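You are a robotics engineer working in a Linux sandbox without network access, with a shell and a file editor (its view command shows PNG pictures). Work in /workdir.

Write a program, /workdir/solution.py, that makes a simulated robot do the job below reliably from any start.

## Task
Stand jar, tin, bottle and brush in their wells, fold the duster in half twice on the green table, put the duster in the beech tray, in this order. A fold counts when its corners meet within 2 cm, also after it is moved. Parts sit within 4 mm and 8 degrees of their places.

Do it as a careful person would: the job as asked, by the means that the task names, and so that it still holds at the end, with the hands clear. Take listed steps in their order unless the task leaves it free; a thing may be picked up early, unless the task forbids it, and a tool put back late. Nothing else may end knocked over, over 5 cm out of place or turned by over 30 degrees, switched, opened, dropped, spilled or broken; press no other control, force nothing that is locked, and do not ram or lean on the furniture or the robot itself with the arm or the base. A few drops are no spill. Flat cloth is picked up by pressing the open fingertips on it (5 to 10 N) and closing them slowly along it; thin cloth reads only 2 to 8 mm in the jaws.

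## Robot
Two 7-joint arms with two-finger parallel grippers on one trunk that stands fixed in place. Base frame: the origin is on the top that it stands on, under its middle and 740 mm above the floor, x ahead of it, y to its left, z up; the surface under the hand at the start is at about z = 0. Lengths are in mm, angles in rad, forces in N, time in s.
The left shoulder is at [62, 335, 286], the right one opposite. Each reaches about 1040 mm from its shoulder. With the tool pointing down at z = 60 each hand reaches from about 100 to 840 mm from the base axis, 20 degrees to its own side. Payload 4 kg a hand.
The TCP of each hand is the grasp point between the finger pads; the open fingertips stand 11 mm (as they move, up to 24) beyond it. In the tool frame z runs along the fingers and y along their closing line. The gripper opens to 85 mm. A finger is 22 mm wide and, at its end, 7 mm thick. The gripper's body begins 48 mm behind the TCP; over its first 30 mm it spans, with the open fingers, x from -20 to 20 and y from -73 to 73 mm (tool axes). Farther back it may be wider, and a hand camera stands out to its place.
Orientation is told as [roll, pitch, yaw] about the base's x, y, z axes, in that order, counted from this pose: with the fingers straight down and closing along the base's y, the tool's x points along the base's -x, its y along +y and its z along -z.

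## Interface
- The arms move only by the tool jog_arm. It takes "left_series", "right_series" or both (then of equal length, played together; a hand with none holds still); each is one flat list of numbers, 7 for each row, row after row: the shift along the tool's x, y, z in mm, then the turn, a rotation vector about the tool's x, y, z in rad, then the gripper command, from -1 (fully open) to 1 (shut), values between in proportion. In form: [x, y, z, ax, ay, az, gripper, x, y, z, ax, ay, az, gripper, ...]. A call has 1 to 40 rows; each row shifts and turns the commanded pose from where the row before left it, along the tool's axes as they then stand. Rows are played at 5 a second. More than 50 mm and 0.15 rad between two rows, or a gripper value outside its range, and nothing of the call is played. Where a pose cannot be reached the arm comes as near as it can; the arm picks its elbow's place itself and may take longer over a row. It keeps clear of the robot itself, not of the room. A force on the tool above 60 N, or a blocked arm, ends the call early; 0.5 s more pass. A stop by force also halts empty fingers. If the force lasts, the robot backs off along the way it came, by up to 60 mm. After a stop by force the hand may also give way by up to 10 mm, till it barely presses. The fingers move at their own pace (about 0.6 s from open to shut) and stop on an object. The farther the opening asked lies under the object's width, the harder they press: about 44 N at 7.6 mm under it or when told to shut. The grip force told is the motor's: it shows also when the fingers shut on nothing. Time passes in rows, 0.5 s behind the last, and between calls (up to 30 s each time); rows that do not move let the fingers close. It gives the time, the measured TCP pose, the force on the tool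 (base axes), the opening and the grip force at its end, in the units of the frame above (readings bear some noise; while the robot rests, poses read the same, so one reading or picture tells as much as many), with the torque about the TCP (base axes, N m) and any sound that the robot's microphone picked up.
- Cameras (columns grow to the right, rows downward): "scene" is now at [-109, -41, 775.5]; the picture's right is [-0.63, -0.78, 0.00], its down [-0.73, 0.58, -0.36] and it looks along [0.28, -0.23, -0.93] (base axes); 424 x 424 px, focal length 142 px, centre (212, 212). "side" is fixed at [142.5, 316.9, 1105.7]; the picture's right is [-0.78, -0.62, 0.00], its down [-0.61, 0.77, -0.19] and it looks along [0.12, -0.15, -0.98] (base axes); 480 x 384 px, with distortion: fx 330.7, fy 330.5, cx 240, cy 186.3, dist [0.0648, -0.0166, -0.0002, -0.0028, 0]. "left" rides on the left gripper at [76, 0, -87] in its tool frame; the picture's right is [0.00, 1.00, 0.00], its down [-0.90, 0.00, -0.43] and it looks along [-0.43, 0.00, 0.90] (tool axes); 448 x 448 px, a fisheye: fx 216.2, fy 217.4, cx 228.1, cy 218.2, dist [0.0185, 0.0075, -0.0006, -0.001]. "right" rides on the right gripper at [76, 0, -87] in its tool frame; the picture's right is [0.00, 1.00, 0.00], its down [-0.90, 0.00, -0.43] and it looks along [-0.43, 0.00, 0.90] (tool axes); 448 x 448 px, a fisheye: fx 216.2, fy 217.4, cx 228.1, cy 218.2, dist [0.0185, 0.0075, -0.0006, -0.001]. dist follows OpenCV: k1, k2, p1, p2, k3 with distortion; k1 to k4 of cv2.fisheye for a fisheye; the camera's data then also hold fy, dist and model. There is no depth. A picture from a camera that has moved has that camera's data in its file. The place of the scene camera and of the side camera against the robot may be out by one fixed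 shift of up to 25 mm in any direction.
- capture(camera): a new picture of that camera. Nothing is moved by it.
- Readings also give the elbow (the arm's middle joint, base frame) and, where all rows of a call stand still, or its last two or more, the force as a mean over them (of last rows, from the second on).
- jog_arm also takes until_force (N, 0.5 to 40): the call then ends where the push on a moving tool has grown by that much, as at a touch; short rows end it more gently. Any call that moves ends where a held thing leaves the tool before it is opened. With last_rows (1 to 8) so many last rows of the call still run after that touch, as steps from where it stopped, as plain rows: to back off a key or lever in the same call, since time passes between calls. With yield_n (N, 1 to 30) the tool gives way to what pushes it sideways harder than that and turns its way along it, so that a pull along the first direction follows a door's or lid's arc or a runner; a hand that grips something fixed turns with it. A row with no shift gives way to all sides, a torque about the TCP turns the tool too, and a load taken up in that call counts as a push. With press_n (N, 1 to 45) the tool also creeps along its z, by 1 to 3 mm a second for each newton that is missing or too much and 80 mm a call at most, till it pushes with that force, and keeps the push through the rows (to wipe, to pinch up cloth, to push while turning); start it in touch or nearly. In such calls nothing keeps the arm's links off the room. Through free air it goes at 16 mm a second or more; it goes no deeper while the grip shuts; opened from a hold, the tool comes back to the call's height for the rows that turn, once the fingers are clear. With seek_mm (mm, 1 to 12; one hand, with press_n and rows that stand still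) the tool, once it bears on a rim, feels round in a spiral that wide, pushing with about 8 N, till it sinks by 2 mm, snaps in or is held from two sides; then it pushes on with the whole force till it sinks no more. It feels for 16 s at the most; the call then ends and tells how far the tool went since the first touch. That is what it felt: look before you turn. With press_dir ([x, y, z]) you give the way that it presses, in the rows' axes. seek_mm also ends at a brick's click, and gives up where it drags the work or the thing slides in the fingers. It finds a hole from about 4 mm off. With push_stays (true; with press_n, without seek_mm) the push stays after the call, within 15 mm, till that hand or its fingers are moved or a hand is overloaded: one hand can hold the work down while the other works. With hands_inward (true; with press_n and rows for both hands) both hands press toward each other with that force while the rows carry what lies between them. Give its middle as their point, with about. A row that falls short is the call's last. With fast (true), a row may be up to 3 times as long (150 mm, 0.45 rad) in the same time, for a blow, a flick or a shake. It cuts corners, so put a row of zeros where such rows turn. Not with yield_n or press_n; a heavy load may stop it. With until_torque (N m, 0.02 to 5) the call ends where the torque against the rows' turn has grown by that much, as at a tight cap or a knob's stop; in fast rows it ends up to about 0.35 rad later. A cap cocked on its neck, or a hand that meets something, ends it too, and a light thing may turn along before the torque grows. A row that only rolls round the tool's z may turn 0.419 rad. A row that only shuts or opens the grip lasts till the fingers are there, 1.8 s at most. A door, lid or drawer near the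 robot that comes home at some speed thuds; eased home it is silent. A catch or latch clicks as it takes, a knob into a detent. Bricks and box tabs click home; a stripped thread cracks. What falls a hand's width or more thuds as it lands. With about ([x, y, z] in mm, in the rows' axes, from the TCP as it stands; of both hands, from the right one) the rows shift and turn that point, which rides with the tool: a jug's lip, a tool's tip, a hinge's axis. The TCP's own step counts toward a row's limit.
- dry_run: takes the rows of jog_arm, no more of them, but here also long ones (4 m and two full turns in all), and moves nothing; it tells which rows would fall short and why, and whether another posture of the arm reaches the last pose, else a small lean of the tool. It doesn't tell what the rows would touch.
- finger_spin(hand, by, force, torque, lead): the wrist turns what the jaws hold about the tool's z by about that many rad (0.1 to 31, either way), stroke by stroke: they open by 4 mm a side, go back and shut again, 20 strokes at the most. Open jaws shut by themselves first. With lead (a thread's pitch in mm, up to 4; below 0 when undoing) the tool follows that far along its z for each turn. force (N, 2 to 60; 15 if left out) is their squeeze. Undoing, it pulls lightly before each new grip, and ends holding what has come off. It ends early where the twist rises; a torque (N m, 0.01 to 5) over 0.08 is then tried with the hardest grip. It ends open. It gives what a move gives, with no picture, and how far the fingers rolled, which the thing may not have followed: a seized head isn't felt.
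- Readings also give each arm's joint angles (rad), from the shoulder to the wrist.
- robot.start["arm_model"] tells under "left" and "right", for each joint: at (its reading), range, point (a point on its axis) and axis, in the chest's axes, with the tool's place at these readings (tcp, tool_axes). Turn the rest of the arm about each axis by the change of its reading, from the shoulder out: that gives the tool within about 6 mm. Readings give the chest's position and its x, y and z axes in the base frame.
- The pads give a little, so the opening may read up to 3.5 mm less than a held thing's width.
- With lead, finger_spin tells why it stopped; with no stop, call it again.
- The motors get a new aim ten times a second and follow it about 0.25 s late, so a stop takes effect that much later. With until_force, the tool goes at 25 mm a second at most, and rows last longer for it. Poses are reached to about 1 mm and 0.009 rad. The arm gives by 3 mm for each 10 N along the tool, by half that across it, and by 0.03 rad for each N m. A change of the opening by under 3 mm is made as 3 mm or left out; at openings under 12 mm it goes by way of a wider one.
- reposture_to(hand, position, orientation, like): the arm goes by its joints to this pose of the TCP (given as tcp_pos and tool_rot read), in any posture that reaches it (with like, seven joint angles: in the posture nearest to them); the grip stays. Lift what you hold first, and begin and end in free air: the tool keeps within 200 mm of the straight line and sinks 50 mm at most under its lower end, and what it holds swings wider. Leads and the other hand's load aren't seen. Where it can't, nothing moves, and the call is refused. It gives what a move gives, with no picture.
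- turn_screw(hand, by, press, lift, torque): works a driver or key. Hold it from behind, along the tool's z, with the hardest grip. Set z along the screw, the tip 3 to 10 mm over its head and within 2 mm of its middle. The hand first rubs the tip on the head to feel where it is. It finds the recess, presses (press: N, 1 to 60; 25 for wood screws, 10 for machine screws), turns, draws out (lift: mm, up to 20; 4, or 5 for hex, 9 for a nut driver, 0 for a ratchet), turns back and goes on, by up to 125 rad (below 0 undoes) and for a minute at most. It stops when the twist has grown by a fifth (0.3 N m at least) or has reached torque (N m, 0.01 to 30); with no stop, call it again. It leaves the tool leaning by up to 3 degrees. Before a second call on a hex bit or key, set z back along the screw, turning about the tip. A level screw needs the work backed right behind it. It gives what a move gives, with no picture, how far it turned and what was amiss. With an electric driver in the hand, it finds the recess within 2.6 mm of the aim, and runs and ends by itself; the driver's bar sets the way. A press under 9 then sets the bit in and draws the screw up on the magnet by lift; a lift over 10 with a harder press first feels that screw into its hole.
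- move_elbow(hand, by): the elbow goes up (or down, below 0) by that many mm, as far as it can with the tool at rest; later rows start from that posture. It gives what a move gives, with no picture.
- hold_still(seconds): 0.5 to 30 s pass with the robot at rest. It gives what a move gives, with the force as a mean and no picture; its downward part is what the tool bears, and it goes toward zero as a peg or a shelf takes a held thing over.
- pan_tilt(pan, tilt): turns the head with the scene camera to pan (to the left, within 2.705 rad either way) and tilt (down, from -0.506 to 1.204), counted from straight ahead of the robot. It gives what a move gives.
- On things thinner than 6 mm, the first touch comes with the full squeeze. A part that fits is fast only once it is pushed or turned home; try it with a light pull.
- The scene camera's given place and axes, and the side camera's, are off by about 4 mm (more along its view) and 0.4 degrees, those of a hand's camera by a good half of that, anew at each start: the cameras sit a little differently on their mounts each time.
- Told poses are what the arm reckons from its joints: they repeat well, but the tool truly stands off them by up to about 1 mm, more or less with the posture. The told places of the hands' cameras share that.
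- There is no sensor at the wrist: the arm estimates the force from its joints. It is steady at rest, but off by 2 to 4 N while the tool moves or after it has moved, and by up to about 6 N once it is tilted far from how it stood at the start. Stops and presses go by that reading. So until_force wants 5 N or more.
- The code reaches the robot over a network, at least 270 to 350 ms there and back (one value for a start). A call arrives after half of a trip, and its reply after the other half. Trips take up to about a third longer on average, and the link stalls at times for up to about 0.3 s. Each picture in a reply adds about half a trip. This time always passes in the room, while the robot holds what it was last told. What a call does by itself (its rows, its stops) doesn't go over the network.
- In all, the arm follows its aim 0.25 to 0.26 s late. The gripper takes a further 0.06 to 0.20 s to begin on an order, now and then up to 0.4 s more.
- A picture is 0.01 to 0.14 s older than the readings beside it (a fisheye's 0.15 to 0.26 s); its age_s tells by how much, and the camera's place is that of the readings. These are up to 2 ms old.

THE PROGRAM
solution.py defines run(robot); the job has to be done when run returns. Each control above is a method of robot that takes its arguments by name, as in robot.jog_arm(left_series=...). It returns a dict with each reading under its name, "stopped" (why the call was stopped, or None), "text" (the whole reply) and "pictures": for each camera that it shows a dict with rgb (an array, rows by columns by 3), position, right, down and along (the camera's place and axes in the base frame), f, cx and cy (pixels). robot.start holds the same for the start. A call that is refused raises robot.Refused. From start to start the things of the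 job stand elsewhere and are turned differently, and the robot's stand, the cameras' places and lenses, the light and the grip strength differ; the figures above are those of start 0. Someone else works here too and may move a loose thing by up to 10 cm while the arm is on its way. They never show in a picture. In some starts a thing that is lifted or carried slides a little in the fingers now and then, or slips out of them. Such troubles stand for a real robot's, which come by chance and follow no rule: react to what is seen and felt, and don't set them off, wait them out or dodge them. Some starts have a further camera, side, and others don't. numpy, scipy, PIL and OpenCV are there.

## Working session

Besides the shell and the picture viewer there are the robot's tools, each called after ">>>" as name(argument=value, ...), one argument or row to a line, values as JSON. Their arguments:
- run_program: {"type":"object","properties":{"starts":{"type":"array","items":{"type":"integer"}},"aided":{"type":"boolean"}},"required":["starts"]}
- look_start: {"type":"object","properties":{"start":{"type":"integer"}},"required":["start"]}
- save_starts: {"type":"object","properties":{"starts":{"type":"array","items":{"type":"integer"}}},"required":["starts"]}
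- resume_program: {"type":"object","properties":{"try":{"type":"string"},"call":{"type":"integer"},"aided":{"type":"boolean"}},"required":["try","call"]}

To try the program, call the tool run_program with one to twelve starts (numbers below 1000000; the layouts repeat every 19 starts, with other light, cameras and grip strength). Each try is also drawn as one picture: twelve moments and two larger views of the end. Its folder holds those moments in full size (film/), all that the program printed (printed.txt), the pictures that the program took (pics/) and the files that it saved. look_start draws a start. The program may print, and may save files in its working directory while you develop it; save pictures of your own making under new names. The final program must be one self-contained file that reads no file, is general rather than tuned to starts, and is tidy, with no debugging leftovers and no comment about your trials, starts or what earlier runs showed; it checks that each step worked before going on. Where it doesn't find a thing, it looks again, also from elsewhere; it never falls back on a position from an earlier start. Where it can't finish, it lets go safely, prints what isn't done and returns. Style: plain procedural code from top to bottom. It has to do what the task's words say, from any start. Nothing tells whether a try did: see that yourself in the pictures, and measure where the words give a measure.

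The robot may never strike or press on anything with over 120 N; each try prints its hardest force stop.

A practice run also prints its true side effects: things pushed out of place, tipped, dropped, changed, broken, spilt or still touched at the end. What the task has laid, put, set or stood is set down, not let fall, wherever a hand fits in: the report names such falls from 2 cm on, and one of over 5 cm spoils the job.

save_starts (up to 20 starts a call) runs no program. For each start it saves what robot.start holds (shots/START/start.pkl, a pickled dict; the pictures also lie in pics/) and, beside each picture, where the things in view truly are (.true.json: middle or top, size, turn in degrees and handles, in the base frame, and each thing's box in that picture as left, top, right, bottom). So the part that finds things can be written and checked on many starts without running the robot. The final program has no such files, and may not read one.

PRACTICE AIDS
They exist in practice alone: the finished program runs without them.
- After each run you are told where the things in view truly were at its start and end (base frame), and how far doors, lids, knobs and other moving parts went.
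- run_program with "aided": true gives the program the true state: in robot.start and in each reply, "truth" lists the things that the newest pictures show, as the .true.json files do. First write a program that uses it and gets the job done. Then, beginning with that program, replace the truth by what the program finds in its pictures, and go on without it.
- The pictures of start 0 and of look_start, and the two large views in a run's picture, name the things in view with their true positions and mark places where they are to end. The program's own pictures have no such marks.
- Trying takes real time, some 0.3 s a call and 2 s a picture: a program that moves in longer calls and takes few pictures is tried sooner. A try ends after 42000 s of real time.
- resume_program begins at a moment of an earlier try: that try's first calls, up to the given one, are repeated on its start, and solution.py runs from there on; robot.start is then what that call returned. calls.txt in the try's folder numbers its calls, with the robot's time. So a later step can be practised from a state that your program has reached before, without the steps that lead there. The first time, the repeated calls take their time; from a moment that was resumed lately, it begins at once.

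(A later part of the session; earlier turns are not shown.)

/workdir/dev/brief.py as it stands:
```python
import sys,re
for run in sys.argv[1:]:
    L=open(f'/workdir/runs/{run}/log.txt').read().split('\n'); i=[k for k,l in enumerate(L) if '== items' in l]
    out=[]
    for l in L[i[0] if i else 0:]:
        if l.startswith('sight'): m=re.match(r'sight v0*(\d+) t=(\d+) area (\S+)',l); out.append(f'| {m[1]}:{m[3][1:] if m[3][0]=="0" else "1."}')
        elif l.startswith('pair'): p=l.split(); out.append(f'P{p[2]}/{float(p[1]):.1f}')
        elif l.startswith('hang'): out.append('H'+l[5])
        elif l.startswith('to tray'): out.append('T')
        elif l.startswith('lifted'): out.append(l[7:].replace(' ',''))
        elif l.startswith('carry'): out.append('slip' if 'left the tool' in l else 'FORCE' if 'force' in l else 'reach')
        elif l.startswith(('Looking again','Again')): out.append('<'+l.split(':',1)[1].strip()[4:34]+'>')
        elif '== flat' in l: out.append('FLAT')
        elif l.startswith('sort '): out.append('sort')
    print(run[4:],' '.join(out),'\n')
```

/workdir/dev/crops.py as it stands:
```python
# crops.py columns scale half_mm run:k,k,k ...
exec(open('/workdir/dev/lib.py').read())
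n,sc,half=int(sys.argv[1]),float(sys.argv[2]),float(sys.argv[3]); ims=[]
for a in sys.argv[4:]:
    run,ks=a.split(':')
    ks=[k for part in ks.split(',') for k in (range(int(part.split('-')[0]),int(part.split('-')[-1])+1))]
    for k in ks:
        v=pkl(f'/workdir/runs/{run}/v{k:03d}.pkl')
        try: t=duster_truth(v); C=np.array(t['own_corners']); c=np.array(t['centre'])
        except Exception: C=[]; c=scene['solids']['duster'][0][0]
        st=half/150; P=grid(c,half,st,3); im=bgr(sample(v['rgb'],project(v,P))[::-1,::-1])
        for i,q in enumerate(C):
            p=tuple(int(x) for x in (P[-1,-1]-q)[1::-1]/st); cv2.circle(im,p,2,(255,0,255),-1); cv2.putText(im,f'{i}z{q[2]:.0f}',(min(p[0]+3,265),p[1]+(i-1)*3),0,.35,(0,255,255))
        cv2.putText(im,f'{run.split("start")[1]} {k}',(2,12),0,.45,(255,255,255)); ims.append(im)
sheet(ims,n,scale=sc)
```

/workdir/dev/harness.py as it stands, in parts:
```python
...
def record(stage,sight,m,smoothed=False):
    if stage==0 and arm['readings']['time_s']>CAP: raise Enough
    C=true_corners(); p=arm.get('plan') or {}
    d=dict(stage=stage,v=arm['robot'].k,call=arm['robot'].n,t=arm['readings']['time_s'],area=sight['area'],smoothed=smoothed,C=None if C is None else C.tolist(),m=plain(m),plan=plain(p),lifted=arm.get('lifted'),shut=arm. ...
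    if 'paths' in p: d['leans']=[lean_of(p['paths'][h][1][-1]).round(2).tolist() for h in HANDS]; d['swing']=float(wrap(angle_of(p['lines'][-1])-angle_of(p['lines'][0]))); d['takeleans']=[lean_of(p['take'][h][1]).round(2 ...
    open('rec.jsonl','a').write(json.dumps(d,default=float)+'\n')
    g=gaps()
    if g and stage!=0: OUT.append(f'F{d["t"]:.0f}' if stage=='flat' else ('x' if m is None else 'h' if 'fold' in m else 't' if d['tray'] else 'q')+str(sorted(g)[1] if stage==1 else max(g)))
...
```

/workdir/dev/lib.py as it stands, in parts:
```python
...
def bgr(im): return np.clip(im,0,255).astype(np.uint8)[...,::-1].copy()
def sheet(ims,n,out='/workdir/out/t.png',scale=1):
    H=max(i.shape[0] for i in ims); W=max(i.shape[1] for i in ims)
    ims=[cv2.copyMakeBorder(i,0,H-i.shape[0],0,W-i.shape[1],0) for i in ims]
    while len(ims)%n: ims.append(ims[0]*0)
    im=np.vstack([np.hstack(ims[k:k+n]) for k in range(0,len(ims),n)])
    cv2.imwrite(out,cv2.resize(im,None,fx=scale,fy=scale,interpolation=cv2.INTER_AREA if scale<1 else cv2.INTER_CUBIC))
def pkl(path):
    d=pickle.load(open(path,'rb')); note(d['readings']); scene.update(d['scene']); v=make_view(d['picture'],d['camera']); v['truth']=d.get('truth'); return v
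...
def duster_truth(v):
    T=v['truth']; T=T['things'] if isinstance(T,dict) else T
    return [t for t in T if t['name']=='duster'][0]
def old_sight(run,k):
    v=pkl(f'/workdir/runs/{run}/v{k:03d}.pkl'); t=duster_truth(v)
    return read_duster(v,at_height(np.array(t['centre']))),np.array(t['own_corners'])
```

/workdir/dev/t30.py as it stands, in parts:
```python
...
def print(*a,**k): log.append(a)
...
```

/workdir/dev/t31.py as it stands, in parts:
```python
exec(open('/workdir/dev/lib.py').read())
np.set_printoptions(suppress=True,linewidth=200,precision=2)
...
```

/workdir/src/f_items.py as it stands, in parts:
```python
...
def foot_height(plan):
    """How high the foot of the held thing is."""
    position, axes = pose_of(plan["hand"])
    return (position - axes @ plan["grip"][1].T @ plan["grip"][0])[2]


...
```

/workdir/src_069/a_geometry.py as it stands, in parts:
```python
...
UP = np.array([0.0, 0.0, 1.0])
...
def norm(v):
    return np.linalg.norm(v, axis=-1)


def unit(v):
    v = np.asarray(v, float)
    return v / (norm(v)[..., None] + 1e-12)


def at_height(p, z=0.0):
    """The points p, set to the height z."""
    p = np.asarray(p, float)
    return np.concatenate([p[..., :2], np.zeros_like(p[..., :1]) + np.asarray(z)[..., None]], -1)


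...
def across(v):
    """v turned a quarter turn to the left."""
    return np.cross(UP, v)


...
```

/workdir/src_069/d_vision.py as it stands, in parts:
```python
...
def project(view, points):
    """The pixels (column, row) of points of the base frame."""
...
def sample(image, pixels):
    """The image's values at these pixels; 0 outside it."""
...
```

>>> run_program(
  starts=[9,13,14,4,7,12,2,3,6,10,15,16],
  aided=true,
)

```text
start 9: the program ran to its end; ended at 742 s after 236 calls; force stops 0; side effects: none; picture: runs/096_start9/film.png
truly, at the start (base frame, mm): oak holder middle [246.0, 18.0, 14.0], turned 58.0 degrees; beeswax jar middle [361.0, -27.0, 35.0], turned 114.0 degrees; polish tin middle [276.0, -83.0, 43.0], turned -30.0 degrees; oil bottle middle [410.0, -137.0, 15.0], turned -135.0 degrees; stubby brush middle [435.0, -33.0, 53.0], turned -133.0 degrees; duster middle [639.0, 600.0, 24.0], its own corners [[613.0, 649.0, 6.0], [717.0, 640.0, 4.0], [720.0, 562.0, 1.0], [525.0, 562.0, 11.0]], 20% lying open; green table top [230.0, 209.0, 0.0], turned 45.0 degrees; beech tray top [736.0, 378.0, 4.0], turned 44.0 degrees; polish board middle [371.0, -46.0, 4.0], turned 45.0 degrees; beech tray middle [736.0, 378.0, 13.0], turned 44.0 degrees
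truly, at the end (base frame, mm): oak holder middle [245.0, 18.0, 14.0], turned 58.0 degrees; beeswax jar middle [209.0, -40.0, 35.0], turned 157.0 degrees; polish tin middle [238.0, 7.0, 43.0], turned 73.0 degrees; oil bottle middle [264.0, 47.0, 50.0], turned -92.0 degrees; stubby brush middle [287.0, 85.0, 53.0], turned -120.0 degrees; duster middle [739.0, 386.0, 13.0], its own corners [[754.0, 287.0, 5.0], [749.0, 282.0, 12.0], [757.0, 282.0, 5.0], [758.0, 310.0, 9.0]], 25% lying open; green table top [230.0, 209.0, 0.0], turned 45.0 degrees; beech tray top [736.0, 378.0, 4.0], turned 44.0 degrees; beech tray middle [736.0, 378.0, 13.0], turned 44.0 degrees; polish board middle [371.0, -46.0, 4.0], turned 45.0 degrees
! I255 F545 h20 q33 t30

start 13: the program ran to its end; ended at 1272 s after 376 calls; force stops 0; side effects: none; picture: runs/096_start13/film.png
truly, at the start (base frame, mm): oak holder middle [175.0, 33.0, 14.0], turned 45.0 degrees; beeswax jar middle [358.0, 249.0, 27.0], turned -24.0 degrees; polish tin middle [446.0, 177.0, 19.0], turned 89.0 degrees; oil bottle middle [339.0, 0.0, 50.0], turned 166.0 degrees; stubby brush middle [373.0, 98.0, 53.0], turned 90.0 degrees; duster middle [106.0, 713.0, 21.0], its own corners [[63.0, 708.0, 1.0], [71.0, 816.0, 23.0], [171.0, 782.0, 1.0], [77.0, 671.0, 1.0]], 19% lying open; green table top [65.0, 160.0, 0.0], turned 90.0 degrees; beech tray top [331.0, 608.0, 4.0], turned 92.0 degrees; polish board middle [345.0, 80.0, 4.0], turned 90.0 degrees; beech tray middle [331.0, 608.0, 13.0], turned 92.0 degrees
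truly, at the end (base frame, mm): oak holder middle [176.0, 33.0, 14.0], turned 45.0 degrees; beeswax jar middle [127.0, -16.0, 35.0], turned -9.0 degrees; polish tin middle [167.0, 24.0, 43.0], turned -160.0 degrees; oil bottle middle [201.0, 58.0, 50.0], turned 164.0 degrees; stubby brush middle [232.0, 94.0, 54.0], turned 76.0 degrees; duster middle [305.0, -435.0, 7.0], its own corners [[161.0, -487.0, 4.0], [454.0, -475.0, 8.0], [465.0, -487.0, 5.0], [197.0, -495.0, 5.0]], 39% lying open; green table top [65.0, 160.0, 0.0], turned 90.0 degrees; beech tray top [331.0, 608.0, 4.0], turned 92.0 degrees; beech tray middle [331.0, 608.0, 13.0], turned 92.0 degrees
! I242 F601 h26 x189 F1119 h39 cap

start 14: the program ran to its end; ended at 1206 s after 342 calls; force stops 0; side effects: none; picture: runs/096_start14/film.png
truly, at the start (base frame, mm): oak holder middle [111.0, 64.0, 14.0], turned -89.0 degrees; beeswax jar middle [230.0, 290.0, 27.0], turned -69.0 degrees; polish tin middle [336.0, 175.0, 43.0], turned -179.0 degrees; oil bottle middle [339.0, 46.0, 50.0], turned 66.0 degrees; stubby brush middle [275.0, 163.0, 53.0], turned 134.0 degrees; duster middle [-6.0, 765.0, 20.0], its own corners [[-46.0, 794.0, 1.0], [27.0, 856.0, 7.0], [96.0, 798.0, 1.0], [-65.0, 727.0, 1.0]], 19% lying open; green table top [15.0, 210.0, 0.0], turned 90.0 degrees; beech tray top [263.0, 720.0, 4.0], turned 81.0 degrees; polish board middle [295.0, 130.0, 4.0], turned 90.0 degrees; beech tray middle [263.0, 720.0, 13.0], turned 81.0 degrees
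truly, at the end (base frame, mm): oak holder middle [111.0, 64.0, 14.0], turned -89.0 degrees; beeswax jar middle [109.0, 133.0, 35.0], turned 97.0 degrees; polish tin middle [111.0, 79.0, 43.0], turned -148.0 degrees; oil bottle middle [112.0, 30.0, 50.0], turned 68.0 degrees; stubby brush middle [114.0, -16.0, 53.0], turned 120.0 degrees; duster middle [378.0, -150.0, 6.0], its own corners [[378.0, -80.0, 1.0], [300.0, 11.0, 17.0], [457.0, -89.0, -71.0], [396.0, -337.0, 20.0]], 37% lying open; green table top [15.0, 210.0, 0.0], turned 90.0 degrees; beech tray top [263.0, 720.0, 4.0], turned 81.0 degrees; beech tray middle [263.0, 720.0, 13.0], turned 81.0 degrees
! I235 cap

start 4: the program ran to its end; ended at 1236 s after 366 calls; force stops 0; side effects: none; picture: runs/096_start4/film.png
truly, at the start (base frame, mm): oak holder middle [187.0, -29.0, 14.0], turned 81.0 degrees; beeswax jar middle [317.0, 249.0, 27.0], turned 160.0 degrees; polish tin middle [261.0, -27.0, 19.0], turned -89.0 degrees; oil bottle middle [365.0, 43.0, 50.0], turned -15.0 degrees; stubby brush middle [337.0, 142.0, 53.0], turned -23.0 degrees; duster middle [113.0, 668.0, 25.0], its own corners [[68.0, 668.0, 2.0], [96.0, 756.0, 5.0], [167.0, 745.0, 1.0], [87.0, 558.0, 11.0]], 19% lying open; green table top [65.0, 160.0, 0.0], turned 90.0 degrees; beech tray top [326.0, 701.0, 4.0], turned 74.0 degrees; polish board middle [345.0, 80.0, 4.0], turned 90.0 degrees; beech tray middle [326.0, 701.0, 13.0], turned 74.0 degrees
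truly, at the end (base frame, mm): oak holder middle [187.0, -29.0, 14.0], turned 81.0 degrees; beeswax jar middle [177.0, -97.0, 35.0], turned -149.0 degrees; polish tin middle [186.0, -42.0, 43.0], turned -172.0 degrees; oil bottle middle [193.0, 5.0, 50.0], turned -69.0 degrees; stubby brush middle [199.0, 48.0, 53.0], turned -89.0 degrees; duster middle [329.0, 708.0, 15.0], its own corners [[287.0, 781.0, 5.0], [276.0, 790.0, 12.0], [273.0, 789.0, 6.0], [274.0, 777.0, 5.0]], 24% lying open; green table top [65.0, 160.0, 0.0], turned 90.0 degrees; beech tray top [326.0, 701.0, 4.0], turned 74.0 degrees; beech tray middle [326.0, 701.0, 13.0], turned 74.0 degrees
! I222 F1009 h10 q15 t16

start 7: the program ran to its end; ended at 1222 s after 354 calls; force stops 0; side effects: none; picture: runs/096_start7/film.png
truly, at the start (base frame, mm): oak holder middle [109.0, 128.0, 14.0], turned -171.0 degrees; beeswax jar middle [309.0, 179.0, 27.0], turned -73.0 degrees; polish tin middle [390.0, -52.0, 19.0], turned -92.0 degrees; oil bottle middle [265.0, -71.0, 50.0], turned 40.0 degrees; stubby brush middle [318.0, 40.0, 53.0], turned 86.0 degrees; duster middle [62.0, 687.0, 24.0], its own corners [[11.0, 692.0, 1.0], [72.0, 765.0, 4.0], [138.0, 742.0, 3.0], [6.0, 599.0, 15.0]], 19% lying open; green table top [15.0, 110.0, 0.0], turned 90.0 degrees; beech tray top [280.0, 555.0, 4.0], turned 90.0 degrees; beech tray middle [280.0, 555.0, 13.0], turned 90.0 degrees; polish board middle [289.0, 24.0, 4.0], turned 86.0 degrees
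truly, at the end (base frame, mm): oak holder middle [115.0, 127.0, 14.0], turned -170.0 degrees; beeswax jar middle [183.0, 139.0, 35.0], turned 25.0 degrees; polish tin middle [129.0, 128.0, 43.0], turned -126.0 degrees; oil bottle middle [80.0, 121.0, 50.0], turned 5.0 degrees; stubby brush middle [37.0, 113.0, 53.0], turned 39.0 degrees; duster middle [278.0, 552.0, 15.0], its own corners [[346.0, 490.0, 11.0], [343.0, 485.0, 5.0], [352.0, 479.0, 7.0], [345.0, 482.0, 18.0]], 25% lying open; green table top [15.0, 110.0, 0.0], turned 90.0 degrees; beech tray top [280.0, 555.0, 4.0], turned 90.0 degrees; beech tray middle [280.0, 555.0, 13.0], turned 90.0 degrees; polish board middle [292.0, 25.0, 4.0], turned 88.0 degrees
! I391 F1041 h5 q15 t13

start 12: the program ran to its end; ended at 1238 s after 358 calls; force stops 0; side effects: none; picture: runs/096_start12/film.png
truly, at the start (base frame, mm): oak holder middle [233.0, 132.0, 14.0], turned 81.0 degrees; beeswax jar middle [413.0, 156.0, 35.0], turned 146.0 degrees; polish tin middle [396.0, 82.0, 43.0], turned 174.0 degrees; oil bottle middle [308.0, 25.0, 15.0], turned -71.0 degrees; stubby brush middle [362.0, 297.0, 45.0], turned 8.0 degrees; duster middle [92.0, 748.0, 24.0], its own corners [[40.0, 763.0, 1.0], [105.0, 825.0, 9.0], [152.0, 817.0, 1.0], [60.0, 645.0, 12.0]], 20% lying open; green table top [115.0, 210.0, 0.0], turned 90.0 degrees; beech tray top [386.0, 747.0, 4.0], turned 86.0 degrees; polish board middle [380.0, 149.0, 4.0], turned 99.0 degrees; beech tray middle [386.0, 747.0, 13.0], turned 86.0 degrees
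truly, at the end (base frame, mm): oak holder middle [233.0, 132.0, 14.0], turned 81.0 degrees; beeswax jar middle [222.0, 65.0, 35.0], turned 166.0 degrees; polish tin middle [230.0, 120.0, 43.0], turned -147.0 degrees; oil bottle middle [239.0, 166.0, 50.0], turned -3.0 degrees; stubby brush middle [245.0, 210.0, 53.0], turned -91.0 degrees; duster middle [286.0, -155.0, 2.0], its own corners [[143.0, -317.0, 1.0], [440.0, -304.0, 1.0], [431.0, 7.0, 1.0], [125.0, -11.0, 6.0]], 95% lying open; green table top [115.0, 210.0, 0.0], turned 90.0 degrees; beech tray top [386.0, 747.0, 4.0], turned 86.0 degrees
! I270 F632 h15 q14 x25 cap

start 2: the program ran to its end; ended at 1274 s after 380 calls; force stops 0; side effects: none; picture: runs/096_start2/film.png
truly, at the start (base frame, mm): oak holder middle [260.0, 60.0, 14.0], turned -51.0 degrees; beeswax jar middle [456.0, 116.0, 35.0], turned -144.0 degrees; polish tin middle [418.0, -67.0, 43.0], turned -46.0 degrees; oil bottle middle [546.0, -15.0, 15.0], turned -92.0 degrees; stubby brush middle [468.0, 34.0, 53.0], turned 96.0 degrees; duster middle [151.0, 599.0, 26.0], its own corners [[111.0, 634.0, 1.0], [185.0, 680.0, 4.0], [239.0, 646.0, 1.0], [103.0, 578.0, 35.0]], 15% lying open; green table top [165.0, 110.0, 0.0], turned 90.0 degrees; beech tray top [426.0, 533.0, 4.0], turned 80.0 degrees; beech tray middle [426.0, 533.0, 13.0], turned 80.0 degrees; polish board middle [445.0, 30.0, 4.0], turned 90.0 degrees
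truly, at the end (base frame, mm): oak holder middle [261.0, 60.0, 14.0], turned -51.0 degrees; beeswax jar middle [218.0, 114.0, 35.0], turned 135.0 degrees; polish tin middle [253.0, 70.0, 43.0], turned -113.0 degrees; oil bottle middle [283.0, 33.0, 50.0], turned -43.0 degrees; stubby brush middle [310.0, -1.0, 53.0], turned 75.0 degrees; duster middle [428.0, 535.0, 18.0], its own corners [[509.0, 585.0, 7.0], [490.0, 577.0, 5.0], [511.0, 573.0, 10.0], [517.0, 574.0, 5.0]], 22% lying open; green table top [165.0, 110.0, 0.0], turned 90.0 degrees; beech tray top [426.0, 533.0, 4.0], turned 80.0 degrees; beech tray middle [426.0, 533.0, 13.0], turned 80.0 degrees
! I368 F620 h18 q69 x281 F1076 h9 q18 t27

start 3: the program ran to its end; ended at 1256 s after 384 calls; force stops 0; side effects: none; picture: runs/096_start3/film.png
truly, at the start (base frame, mm): oak holder middle [223.0, 172.0, 14.0], turned 42.0 degrees; beeswax jar middle [377.0, 208.0, 35.0], turned 90.0 degrees; polish tin middle [500.0, 174.0, 19.0], turned 90.0 degrees; oil bottle middle [436.0, 102.0, 50.0], turned -179.0 degrees; stubby brush middle [427.0, 220.0, 53.0], turned -1.0 degrees; duster middle [172.0, 727.0, 26.0], its own corners [[128.0, 743.0, 1.0], [206.0, 823.0, 6.0], [237.0, 785.0, 1.0], [128.0, 663.0, 1.0]], 18% lying open; green table top [115.0, 210.0, 0.0], turned 90.0 degrees; beech tray top [375.0, 719.0, 4.0], turned 107.0 degrees; polish board middle [395.0, 130.0, 4.0], turned 90.0 degrees; beech tray middle [375.0, 719.0, 13.0], turned 107.0 degrees
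truly, at the end (base frame, mm): oak holder middle [219.0, 173.0, 14.0], turned 43.0 degrees; beeswax jar middle [168.0, 126.0, 35.0], turned 88.0 degrees; polish tin middle [210.0, 164.0, 43.0], turned 94.0 degrees; oil bottle middle [245.0, 197.0, 50.0], turned 178.0 degrees; stubby brush middle [276.0, 228.0, 53.0], turned -17.0 degrees; duster middle [252.0, -268.0, 4.0], its own corners [[237.0, -50.0, 1.0], [386.0, -320.0, 5.0], [253.0, -464.0, 20.0], [377.0, -230.0, 12.0]], 52% lying open; green table top [115.0, 210.0, 0.0], turned 90.0 degrees; beech tray top [375.0, 719.0, 4.0], turned 107.0 degrees
! I348 F603 h60 x270 F937 h32 q44 x100 cap

start 6: the program ran to its end; ended at 1246 s after 383 calls; force stops 0; side effects: none; picture: runs/096_start6/film.png
truly, at the start (base frame, mm): oak holder middle [306.0, 8.0, 14.0], turned -84.0 degrees; beeswax jar middle [452.0, 95.0, 27.0], turned -3.0 degrees; polish tin middle [463.0, -228.0, 19.0], turned -10.0 degrees; oil bottle middle [521.0, -117.0, 50.0], turned -102.0 degrees; stubby brush middle [481.0, -17.0, 53.0], turned 133.0 degrees; duster middle [209.0, 551.0, 21.0], its own corners [[153.0, 575.0, 1.0], [214.0, 639.0, 5.0], [295.0, 611.0, 2.0], [244.0, 396.0, 11.0]], 27% lying open; green table top [215.0, 10.0, 0.0], turned 90.0 degrees; beech tray top [439.0, 595.0, 4.0], turned 90.0 degrees; polish board middle [481.0, -70.0, 4.0], turned 84.0 degrees; beech tray middle [439.0, 595.0, 13.0], turned 90.0 degrees
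truly, at the end (base frame, mm): oak holder middle [306.0, 7.0, 14.0], turned -84.0 degrees; beeswax jar middle [300.0, 76.0, 35.0], turned -24.0 degrees; polish tin middle [305.0, 21.0, 43.0], turned -169.0 degrees; oil bottle middle [309.0, -28.0, 50.0], turned -142.0 degrees; stubby brush middle [313.0, -71.0, 53.0], turned 94.0 degrees; duster middle [341.0, -387.0, 3.0], its own corners [[165.0, -266.0, 8.0], [465.0, -230.0, 1.0], [519.0, -514.0, 1.0], [215.0, -548.0, 2.0]], 92% lying open; green table top [215.0, 10.0, 0.0], turned 90.0 degrees; beech tray top [439.0, 595.0, 4.0], turned 90.0 degrees
! I340 F668 h15 q56 q54 q47 x350 cap

start 10: the program ran to its end; ended at 1230 s after 365 calls; force stops 0; side effects: none; picture: runs/096_start10/film.png
truly, at the start (base frame, mm): oak holder middle [293.0, 153.0, 14.0], turned -73.0 degrees; beeswax jar middle [402.0, 289.0, 27.0], turned 87.0 degrees; polish tin middle [470.0, 109.0, 43.0], turned -38.0 degrees; oil bottle middle [433.0, 44.0, 50.0], turned -130.0 degrees; stubby brush middle [467.0, 185.0, 53.0], turned -175.0 degrees; duster middle [190.0, 670.0, 23.0], its own corners [[146.0, 665.0, 1.0], [184.0, 769.0, 8.0], [246.0, 734.0, 1.0], [150.0, 624.0, 1.0]], 16% lying open; green table top [165.0, 210.0, 0.0], turned 90.0 degrees; beech tray top [425.0, 692.0, 4.0], turned 76.0 degrees; beech tray middle [425.0, 692.0, 13.0], turned 76.0 degrees; polish board middle [444.0, 139.0, 4.0], turned 87.0 degrees
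truly, at the end (base frame, mm): oak holder middle [294.0, 146.0, 14.0], turned -73.0 degrees; beeswax jar middle [274.0, 212.0, 35.0], turned -16.0 degrees; polish tin middle [291.0, 158.0, 43.0], turned -140.0 degrees; oil bottle middle [304.0, 113.0, 50.0], turned -68.0 degrees; stubby brush middle [316.0, 70.0, 53.0], turned -111.0 degrees; duster middle [327.0, -155.0, 3.0], its own corners [[217.0, -42.0, 1.0], [165.0, -293.0, 1.0], [478.0, -317.0, 7.0], [486.0, -5.0, 4.0]], 93% lying open; green table top [165.0, 210.0, 0.0], turned 90.0 degrees; beech tray top [425.0, 692.0, 4.0], turned 76.0 degrees
! I200 F404 h40 F723 h35 q24 x225 cap

start 15: the program ran to its end; ended at 1077 s after 317 calls; force stops 0; side effects: none; picture: runs/096_start15/film.png
truly, at the start (base frame, mm): oak holder middle [134.0, 60.0, 14.0], turned -60.0 degrees; beeswax jar middle [304.0, -90.0, 35.0], turned 16.0 degrees; polish tin middle [141.0, -168.0, 43.0], turned -113.0 degrees; oil bottle middle [277.0, -203.0, 15.0], turned 44.0 degrees; stubby brush middle [358.0, -14.0, 45.0], turned -95.0 degrees; duster middle [507.0, 472.0, 26.0], its own corners [[464.0, 505.0, 1.0], [573.0, 540.0, 9.0], [603.0, 498.0, 1.0], [409.0, 470.0, 1.0]], 18% lying open; green table top [88.0, 138.0, 0.0], turned 45.0 degrees; beech tray top [637.0, 301.0, 4.0], turned 42.0 degrees; beech tray middle [637.0, 301.0, 13.0], turned 42.0 degrees; polish board middle [231.0, -119.0, 4.0], turned 43.0 degrees
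truly, at the end (base frame, mm): oak holder middle [134.0, 61.0, 14.0], turned -60.0 degrees; beeswax jar middle [100.0, 121.0, 35.0], turned 18.0 degrees; polish tin middle [128.0, 73.0, 43.0], turned 139.0 degrees; oil bottle middle [152.0, 31.0, 50.0], turned 100.0 degrees; stubby brush middle [175.0, -7.0, 53.0], turned -108.0 degrees; duster middle [634.0, 303.0, 10.0], its own corners [[632.0, 199.0, 21.0], [633.0, 210.0, 6.0], [627.0, 205.0, 12.0], [633.0, 199.0, 22.0]], 25% lying open; green table top [88.0, 138.0, 0.0], turned 45.0 degrees; beech tray top [637.0, 301.0, 4.0], turned 42.0 degrees; beech tray middle [637.0, 301.0, 13.0], turned 42.0 degrees
! I259 F592 h13 x146 F888 h10 q19 t19

start 16: the program ran to its end; ended at 1249 s after 350 calls; force stops 0; side effects: none; picture: runs/096_start16/film.png
truly, at the start (base frame, mm): oak holder middle [323.0, 73.0, 14.0], turned -131.0 degrees; beeswax jar middle [397.0, -10.0, 35.0], turned 130.0 degrees; polish tin middle [223.0, -206.0, 19.0], turned -47.0 degrees; oil bottle middle [319.0, -135.0, 50.0], turned 59.0 degrees; stubby brush middle [342.0, -56.0, 53.0], turned 147.0 degrees; duster middle [609.0, 586.0, 24.0], its own corners [[594.0, 643.0, 4.0], [682.0, 618.0, 5.0], [699.0, 563.0, 1.0], [501.0, 573.0, 10.0]], 18% lying open; green table top [194.0, 173.0, 0.0], turned 45.0 degrees; beech tray top [774.0, 367.0, 4.0], turned 50.0 degrees; polish board middle [332.0, -81.0, 4.0], turned 44.0 degrees
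truly, at the end (base frame, mm): oak holder middle [322.0, 73.0, 14.0], turned -131.0 degrees; beeswax jar middle [367.0, 125.0, 35.0], turned -91.0 degrees; polish tin middle [332.0, 84.0, 43.0], turned 32.0 degrees; oil bottle middle [300.0, 47.0, 50.0], turned 78.0 degrees; stubby brush middle [272.0, 13.0, 53.0], turned 151.0 degrees; duster middle [459.0, 391.0, 3.0], its own corners [[303.0, 543.0, 1.0], [307.0, 237.0, 1.0], [615.0, 241.0, 1.0], [565.0, 502.0, 1.0]], 93% lying open; green table top [194.0, 173.0, 0.0], turned 45.0 degrees; beech tray top [774.0, 367.0, 4.0], turned 50.0 degrees
! I286 cap
```

```bash
cd /workdir; sed -i "s/out.append(f'P{p\[2\]}\/{float(p\[1\]):.1f}')/out.append(f'P{p[2]}')\n        elif l.startswith('taut'): out.append('t'+l.split()[1])/" dev/brief.py; python3 dev/brief.py 096_start{9,13,14,4,7,12,2,3,6,10,15,16} | sed 's/ hand has not caught the d*//g' | grep -v '^$'
```

```text
start9 | 32:.20 Hl [2.5] | 33:.51 P140 [1.9,2.8] | 34:.82 P196 [1.6,1.6] | 35:.80 P148 [2.5,1.9] | 36:.78 P200 [1.6,1.9] | 37:.99 P274 [2.5,2.5] | 38:.51 P132 [2.8,3.1] | 42:.27 T [3.7] | 46:.26 
start13 | 31:.13 Hl [1.9] | 32:.32 P330 [1.6,1.9] t245 | 33:.56 P164 [1.9,1.9] | 34:.84 P140 [1.9,1.9] | 35:.82 P192 [1.9,1.6] reach reach reach | 36:.93 P274 [2.4,2.4] | 37:.52 P135 [2.4,2.4] reach | 41:.34 | 43:.34 P330 [2.4,2.4] t196 | 45:.25 P330 [2.9,2.4] t157 | 47:.40 P160 [3.2,1.9] | 48:.65 P140 [1.9,2.4] | 49:.88 P184 [2.4,2.4] | 50:.90 P269 [1.9,1.9] | 51:.51 | 54:.52 P188 [3.5,3.2] | 55:.41 
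start14 | 28:.17 Hl [3.2] | 29:.36 P330 [2.4,4.8] t320 | 30:.57 P188 [4.0,2.0] reach reach reach reach reach reach | 31:.29 P188 [5.2,2.4] | 32:.54 P140 [4.8,6.4] | 33:.54 P160 [2.4,2.0] | 34:.74 P160 [2.0,1.6] | 35:.75 P164 [2.4,4.0] | 36:.72 P164 [3.6,3.6] | 37:.69 Hr [2.0] | 38:.41 P330 [0.8,2.0] t330 | 39:.41 P330 [2.4,1.6] t328 | 40:.51 P330 [2.4,2.0] t328 | 41:.46 P144 [3.2,1.6] | 42:.46 P192 [3.6,2.0] | 44:.37 
start4 | 31:.16 Hl [3.2] | 32:.37 P330 [0.0,2.8] <left> | 33:.37 P156 [2.0,3.2] | 34:.60 P140 [2.4,2.4] | 35:.85 P180 <hands cannot come so close to > | 36:.85 P140 [2.0,2.4] | 37:.62 P164 [2.4,0.0] <right> | 39:.64 P164 [2.8,2.0] | 40:.78 P192 [0.0,2.0] <left> | 41:.81 P136 [2.8,2.0] | 42:.87 P192 [2.0,2.0] | 43:.81 P168 [2.0,2.4] | 44:.91 P273 [2.4,2.4] | 45:.51 P130 [4.0,4.0] | 49:.26 T [6.4] | 53:.20 
start7 | 43:.18 Hl [3.2] | 44:.46 P132 [1.9,4.8] | 45:.46 P164 [1.6,2.6] | 46:.71 P136 [2.6,2.6] reach reach reach reach reach reach | 48:.22 Hr [6.7] | 50:.22 Hr [4.8] | 51:.36 P330 [1.9,3.2] t330 | 52:.45 P160 [2.9,2.6] | 53:.56 P188 [1.9,1.9] | 54:.90 P275 [2.6,2.6] | 55:.52 P128 [3.8,4.5] | 59:.25 T [4.5] | 63:.24 
start12 | 31:.17 Hl [2.4] | 32:.38 P330 [0.0,2.4] <left> | 33:.36 P330 [0.0,2.4] <left> | 34:.37 P330 [2.4,2.8] t289 | 35:.50 P156 [2.8,2.0] | 36:.83 P184 [2.0,2.0] | 37:.93 P272 [2.4,2.0] | 38:.50 P130 [3.6,1.6] | 42:.27 T [4.4] | 46:.19 | 48:.18 Hl [4.8] | 50:.22 P330 [3.2,4.0] t212 | 52:.30 P330 [2.4,2.4] t330 | 53:.54 P132 [2.4,2.4] | 54:.75 P188 [2.4,2.0] | 55:.91 P200 [2.4,2.0] | 56:.99 
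start2 | 43:.15 Hl [2.5] | 45:.36 P330 [2.5,9.6] t329 | 47:.46 P184 [1.9,1.9] sort | 48:.97 P269 [2.5,2.5] | 49:.52 P132 [2.5,3.1] | 53:.29 T [2.5] | 58:.35 | 60:.41 P330 [1.9,2.8] t244 reach | 62:.55 P184 [1.9,1.9] | 63:.84 P172 [2.5,1.9] | 64:.97 P273 [2.5,2.5] | 65:.52 P131 [4.7,3.7] | 69:.27 T [5.3] | 73:.21 
start3 | 40:.18 Hl [1.9] | 41:.42 P330 [0.0,1.1] <left> | 42:.42 P330 [1.1,2.2] t317 | 44:.57 P192 [2.2,2.2] | 45:.99 P271 [2.2,2.2] | 47:.50 P130 [2.2,1.9] | 52:.39 | 53:.40 P330 [0.7,3.0] t330 | 54:.52 P330 [2.2,1.9] t298 | 55:.67 P180 [2.2,1.9] | 57:.95 P268 [2.2,2.2] | 58:.52 P132 [2.2,3.3] | 62:.30 T [1.5] | 66:.22 | 68:.19 Hl [1.9] | 69:.35 P330 [2.2,3.0] t329 | 70:.52 
start6 | 44:.25 P330 [1.9,0.0] <right> | 45:.25 P330 [4.4,1.9] t228 | 47:.40 P136 [1.9,3.0] | 48:.58 P192 [1.9,2.2] | 49:.98 P273 [2.2,2.2] | 50:.50 P129 [2.2,1.9] | 54:.29 T [0.0] <left> | 57:.29 T [0.0] <left> | 60:.29 T [1.1] | 67:.44 | 68:.46 P330 [0.0,1.9] <left> | 69:.46 P140 [3.0,1.9] | 70:.88 P200 [2.2,1.5] | 71:.94 P184 [1.9,1.9] | 72:.95 
start10 | 28:.14 Hl [3.2] | 29:.42 P330 [1.9,3.2] t226 | 31:.43 P160 [2.4,1.9] | 32:.93 P267 [2.4,2.4] | 34:.50 | 37:.50 P192 [1.9,1.9] | 38:.91 P188 [1.9,1.1] | 39:.87 P140 [2.4,2.4] | 40:.90 P176 [1.9,3.2] | 41:.96 P272 [2.4,2.4] | 43:.51 P128 [4.3,1.9] | 47:.27 T [4.3] | 51:.25 | 53:.24 Hl [4.3] | 55:.27 Hr [2.4] | 56:.58 P148 [2.7,1.9] | 57:.86 P196 [1.9,1.9] | 58:.86 P168 [2.4,2.4] | 59:.95 
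start15 | 30:.14 Hl [3.1] | 32:.32 P330 [3.7,2.0] t250 | 33:.45 P160 [1.7,2.4] | 34:.71 P164 [2.0,2.4] | 35:.79 P160 [2.0,2.0] | 36:.92 P272 [2.4,2.4] | 37:.50 sort P130 [2.4,2.0] | 41:.32 | 43:.25 P330 [2.0,1.7] t191 | 44:.52 P200 [1.7,2.0] | 45:.94 P272 [2.4,2.4] | 46:.51 P129 [3.1,4.4] | 50:.27 T [4.1] | 54:.25 
start16 | 33:.17 Hl [3.2] | 35:.24 Hl [2.4] | 37:.23 Hl [2.4] | 38:.29 P330 [0.0,3.5] <left> | 39:.27 Hl [2.4] | 40:.39 P330 [2.7,0.0] <right> | 41:.40 Hl [2.4] | 42:.29 P330 [0.0,8.1] <left> | 43:.30 Hl [1.9] | 45:.24 Hl [1.9] | 47:.30 P330 [1.1,1.9] t180 | 48:.45 P184 [2.4,1.9] | 49:.85 P164 [1.9,1.9] | 50:.88 P192 [1.9,1.9] | 51:.89 P200 [2.4,2.4] | 52:.90 P176 [2.7,2.4] | 53:.88 
```

```bash
cd /workdir; python3 dev/crops.py 8 0.66 215 096_start9:37,38 096_start13:36,37,50,51 096_start2:48,49 096_start3:45,47,57,58 096_start10:32,34,41,43 096_start12:37,38 096_start6:49,50 096_start15:36,37 096_start7:54,55
```

```text
(no output)
```

View /workdir/out/t.png

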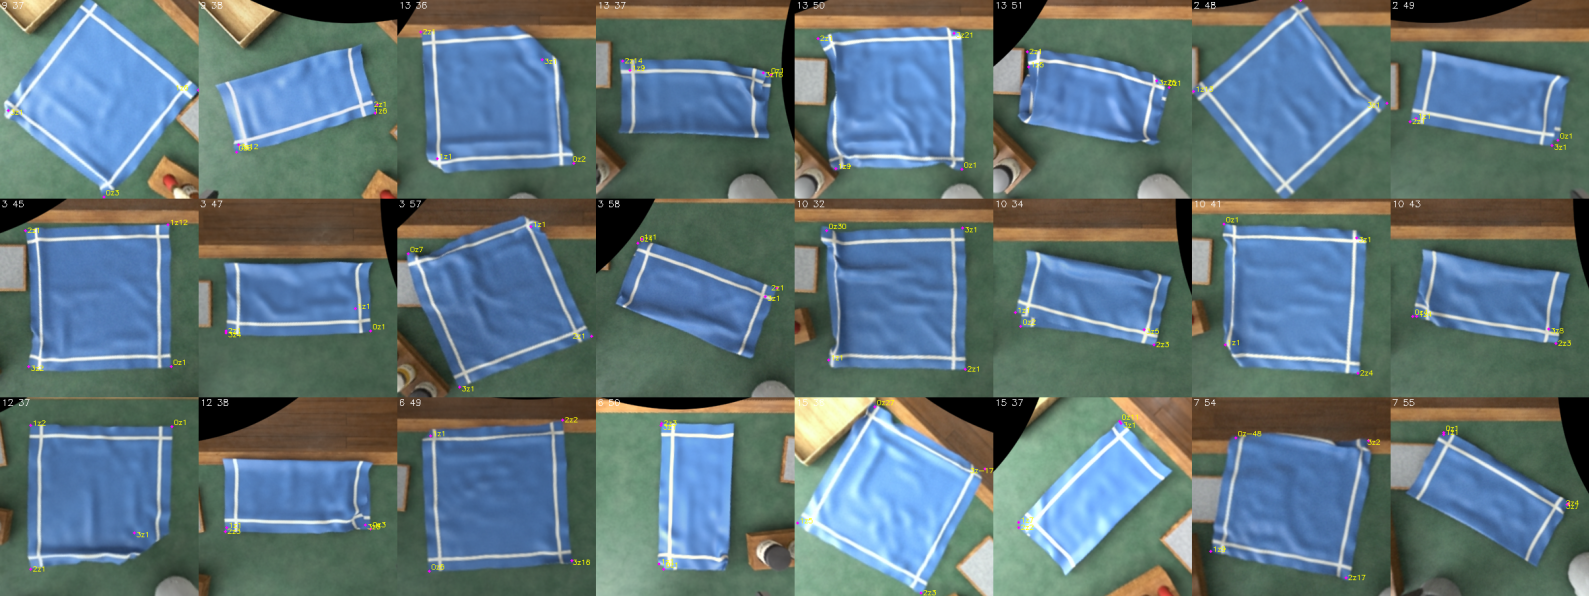

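```bash
cd /workdir; cat > dev/sides.py <<'EOF'
# sides.py cols size stage runs...
exec(open('/workdir/dev/lib.py').read())
n,size,stage=int(sys.argv[1]),int(sys.argv[2]),int(sys.argv[3]); ims=[]
for a in sys.argv[4:]:
    run,_,ks=a.partition(':')
    if not os.path.exists(f'/workdir/runs/{run}/side.jsonl'): continue
    for l in open(f'/workdir/runs/{run}/side.jsonl'):
        r=json.loads(l)
        if r['stage']!=stage or (ks and str(r['v']) not in ks.split(',')): continue
        v=pkl(f'/workdir/runs/{run}/v{r["v"]:03d}.pkl'); C=np.array(duster_truth(v)['own_corners']); p=np.array(r['p']); out=np.array(r['out'])
        c=p-out*18+UP*6; ray=unit(c-v['position']); right=unit(np.cross(ray,UP)); down=np.cross(ray,right); H=50
        g=np.linspace(-H,H,size); P=c+right*g[None,:,None]+down*g[int(size*.12):int(size*.88),None,None]
        im=bgr(sample(v['rgb'],project(v,P))); near=[i for i in range(4) if norm(C[i]-p)<100]
        for i in near:
            d=C[i]-v['position']; q=v['position']+d*norm(c-v['position'])/(d@ray)-c; xy=(int((q@right+H)/2/H*size),int((q@down+H)/2/H*size-size*.12))
            cv2.circle(im,xy,2,(255,0,255),-1); cv2.putText(im,f'{i}',(xy[0]+3,xy[1]-2),0,.35,(0,255,255))
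        g=max([norm(C[i]-C[j]) for i in near for j in near] or [0])
        cv2.putText(im,f'{run.split("start")[1]}:{r["v"]} g{g:.0f} z'+','.join(f'{C[i,2]:.0f}' for i in near),(2,12),0,.4,(255,255,255)); ims.append(im)
sheet(ims,n)
EOF
python3 dev/sides.py 8 200 1 096_start{9,13,4,7,12,2,3,6,10,15}
```

```text
(no output)
```

View /workdir/out/t.png

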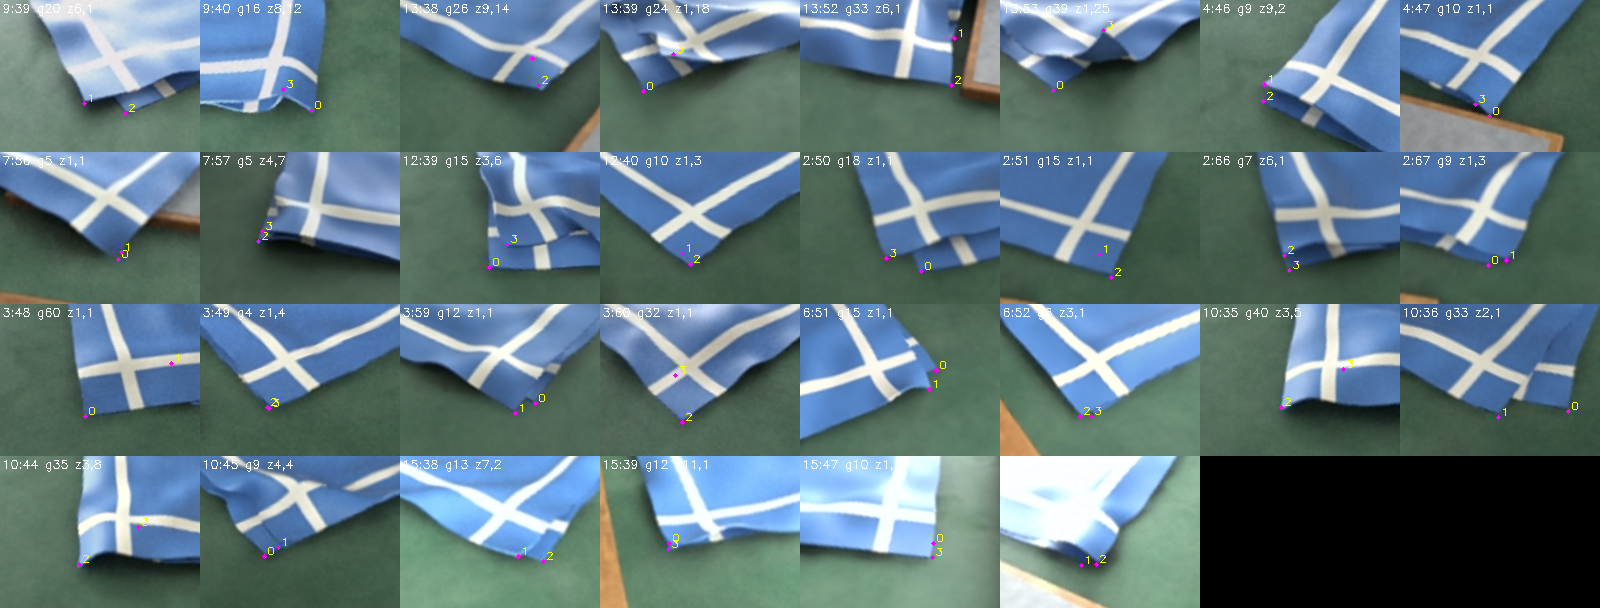

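```bash
cd /workdir; cat > dev/tucks.py <<'EOF'
exec(open('/workdir/dev/lib.py').read())
import re
for run in sys.argv[1:]:
    out=[]
    for l in open(f'/workdir/runs/{run}/log.txt'):
        m=re.match(r'sight v0*(\d+) t=(\d+) area (\S+)',l)
        if not m: continue
        s,C=old_sight(run,int(m[1])); row=['  .']*2
        for sc,p,w in s['crosses']:
            o=-unit(w.sum(0)); i=np.argmin(norm(at_height(C)-p-o*15))
            if sc>.7 and i%2 and norm(at_height(C[i])-p)<45: row[i//2]=f'{(C[i]-p)@o:.0f}z{C[i,2]:.0f}'
        if row!=['  .']*2: out.append(f'{m[1]}[{m[3][2:]}]{row[0].strip()},{row[1].strip()}')
    print(run[4:],' '.join(out))
EOF
python3 dev/tucks.py 096_start{9,13,14,4,7,12,2,3,6,10,15,16} 2>&1 | grep -v "^line\|^half"
```

```text
start9 33[51]31z1,. 34[82].,30z1 35[80]-4z11,. 36[78].,14z1 37[99]34z6,14z1 38[51]35z6,16z12
start13 33[56]32z2,34z8 34[84].,31z10 35[82].,33z1 37[52]6z9,25z18 41[34].,26z17 43[34].,27z17 49[88]20z3,. 50[90]24z9,14z21 51[51].,11z25 54[52].,12z25
start14 30[57].,32z2 31[29].,-14z21 32[54].,-4z14 33[54].,-5z4 35[75]27z-2,-6z3 36[72].,-1z4 37[69].,-4z6 38[41]29z1,. 41[46]29z18,. 42[46].,16z24 44[37].,21z20
start4 34[60]32z4,. 35[85]34z3,. 36[85]35z3,. 37[62]32z3,. 39[64]33z5,. 40[78].,35z1 41[81].,33z1 42[87]29z14,26z1 43[81]30z13,. 44[91]29z1,31z7 45[51]32z9,22z1 49[26].,30z1
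start7 44[46]30z1,. 45[46]31z10,-6z26 46[71]32z1,1z11 50[22]32z1,. 51[36]31z1,. 53[56].,27z2 54[90]32z9,. 55[52]22z1,26z7 59[25].,26z7 63[24]16z5,.
start12 35[50]3z1,-5z5 36[83].,35z1 37[93]32z2,. 38[50]25z1,. 50[22].,-4z21 52[30]1z19,. 53[54]33z1,34z1 54[75]28z-2,. 55[91].,33z6 56[99]31z1,31z6
start2 45[36]23z1,. 47[46]28z2,32z1 48[97]30z13,32z1 49[52]21z1,32z1 62[55].,30z8 63[84]35z2,. 64[97]30z1,34z6 65[52]32z3,. 69[27]24z1,.
start3 44[57].,34z2 45[99]33z12,30z2 52[39].,27z1 53[40]2z25,27z1 54[52]-10z1,29z1 55[67].,32z3 57[95]-3z1,33z1 58[52].,4z1 62[30]19z1,. 70[52]35z5,.
start6 44[25].,28z11 45[25].,-0z19 48[58]10z1,. 49[98]10z1,32z16 50[50]29z1,30z1 67[44].,33z4 68[46].,33z4 69[46].,32z14 70[88]23z1,35z3 71[94].,33z8 72[95]17z1,.
start10 29[42]4z4,. 32[93].,33z1 34[50]33z1,. 37[50]32z1,. 38[91]32z1,32z1 41[96].,9z1 57[86].,35z2 58[86]31z1,33z1 59[95]30z1,35z4
start15 30[14].,34z1 33[45]32z3,. 35[79].,35z1 36[92].,31z-17 37[50].,27z1 41[32]25z1,34z1 43[25].,35z1 44[52].,35z1 45[94]31z8,32z1 46[51]27z1,. 50[27]29z1,. 54[25]15z6,.
start16 40[39].,31z7 49[85]34z12,. 50[88]35z1,. 51[89]36z1,. 52[90]34z1,. 53[88]35z1,.
```

```bash
cd /workdir; cat > dev/t32.py <<'EOF'
exec(open('/workdir/dev/lib.py').read())
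import re
ims=[]
for run in sys.argv[1:]:
    R=[json.loads(l) for l in open(f'/workdir/runs/{run}/rec.jsonl')]; L=open(f'/workdir/runs/{run}/log.txt').read()
    for a,b in zip(R,R[1:]):
        if a['stage']==1 and b['stage']==2:
            m=a['m']; inw=np.array(m['inward']); hem=np.array(m['hem']); C=np.array(a['C'])
            seg=L[L.index(f'sight v{a["v"]:03d}'):]; tips=np.array(eval(re.search(r'pair \S+ \S+ (\[\[.*?\]\])',seg)[1])); pr=re.search(r'pressed (\{.*?\}) (\[.*?\])',seg)
            h=int(np.argmin(norm(tips-hem))); lean=np.array(b['takeleans'][h]); D=np.array(b['C']); g=max(norm(D[i]-D[j]) for i in range(4) for j in range(i))
            print(run[4:],a['v'],'call',a['call'],'LR'[h],f'lean {-lean@inw:.2f}','lev',round(list(eval(pr[1]).values())[h],1),'F',eval(pr[2])[h],eval(pr[2])[1-h],'shut',b['shut'][h],'lift',b['lifted'][h],b['lifted'][1-h],'hem',round(m['hems'][1],1),'dep',round(m['depths'][1],1),'c',np.sort((C-hem)@inw).round().astype(int).tolist(),'q',round(g))
            v=pkl(f'/workdir/runs/{run}/v{a["v"]:03d}.pkl'); s=np.linspace(-1,1,200); P=hem+UP*2+inw*(15-50*s[30:170,None,None])+across(inw)*50*s[None,:,None]
            im=bgr(sample(v['rgb'],project(v,P))); cv2.circle(im,(100,100),2,(0,0,255),-1); cv2.putText(im,f'{run[9:]}:{a["v"]} {b["lifted"][h]}',(2,12),0,.4,(255,255,255)); ims.append(im)
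sheet(ims,7)
EOF
python3 dev/t32.py 096_start{9,13,4,7,12,2,3,6,10,15}; grep -h '"flat"' runs/096_start{3,10}/rec.jsonl | cut -c1-50
```

```text
start9 38 call 195 R lean 0.40 lev -2.0 F 8.2 7.9 shut 3.7 lift 3.1 2.8 hem 25.7 dep 134.1 c [-1, 7, 16, 20] q 33
start13 37 call 207 R lean 0.40 lev -2.0 F 10.9 6.6 shut 2.4 lift 2.4 2.4 hem 30.8 dep 132.1 c [12, 22, 24, 31] q 189
start4 45 call 320 L lean 0.40 lev -2.0 F 7.2 9.3 shut 4.0 lift 4.0 4.0 hem 25.8 dep 132.1 c [3, 4, 6, 16] q 15
start7 55 call 310 R lean 0.40 lev 1.2 F 0.0 0.4 shut 4.5 lift 4.5 3.8 hem 24.0 dep 132.0 c [2, 6, 6, 11] q 15
start12 38 call 208 L lean 0.40 lev -2.0 F 5.9 9.5 shut 4.4 lift 3.6 1.6 hem 26.0 dep 132.1 c [0, 7, 9, 16] q 14
start2 49 call 214 L lean 0.40 lev -2.0 F 7.0 11.5 shut 2.5 lift 2.5 3.1 hem 25.9 dep 133.7 c [-2, 3, 8, 17] q 69
start2 65 call 337 L lean 0.40 lev -2.0 F 6.6 10.1 shut 4.7 lift 4.7 3.7 hem 27.0 dep 132.4 c [2, 3, 3, 10] q 18
start3 47 call 211 L lean 0.40 lev -2.0 F 6.0 10.6 shut 4.4 lift 2.2 1.9 hem 28.0 dep 130.1 c [4, 9, 12, 54] q 270
start3 58 call 307 R lean 0.40 lev -2.0 F 12.0 11.5 shut 3.7 lift 3.3 2.2 hem 26.1 dep 134.1 c [1, 2, 13, 28] q 44
start6 50 call 234 L lean 0.40 lev -2.0 F 10.6 9.0 shut 4.1 lift 2.2 1.9 hem 25.9 dep 131.0 c [-1, 0, 4, 14] q 56
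start10 43 call 241 L lean 0.39 lev -2.0 F 8.4 8.6 shut 4.3 lift 4.3 1.9 hem 26.5 dep 129.4 c [4, 11, 12, 32] q 24
start15 37 call 194 L lean 0.40 lev -2.0 F 11.6 9.0 shut 2.4 lift 2.4 2.0 hem 26.1 dep 132.4 c [4, 4, 11, 12] q 146
start15 46 call 275 R lean 0.40 lev 0.3 F -0.3 0.6 shut 4.4 lift 4.4 3.1 hem 25.4 dep 132.0 c [2, 5, 12, 13] q 19
{"stage": "flat", "v": 45, "call": 193, "t": 603.2
{"stage": "flat", "v": 57, "call": 292, "t": 936.7
{"stage": "flat", "v": 32, "call": 132, "t": 403.9
{"stage": "flat", "v": 41, "call": 220, "t": 722.6
```

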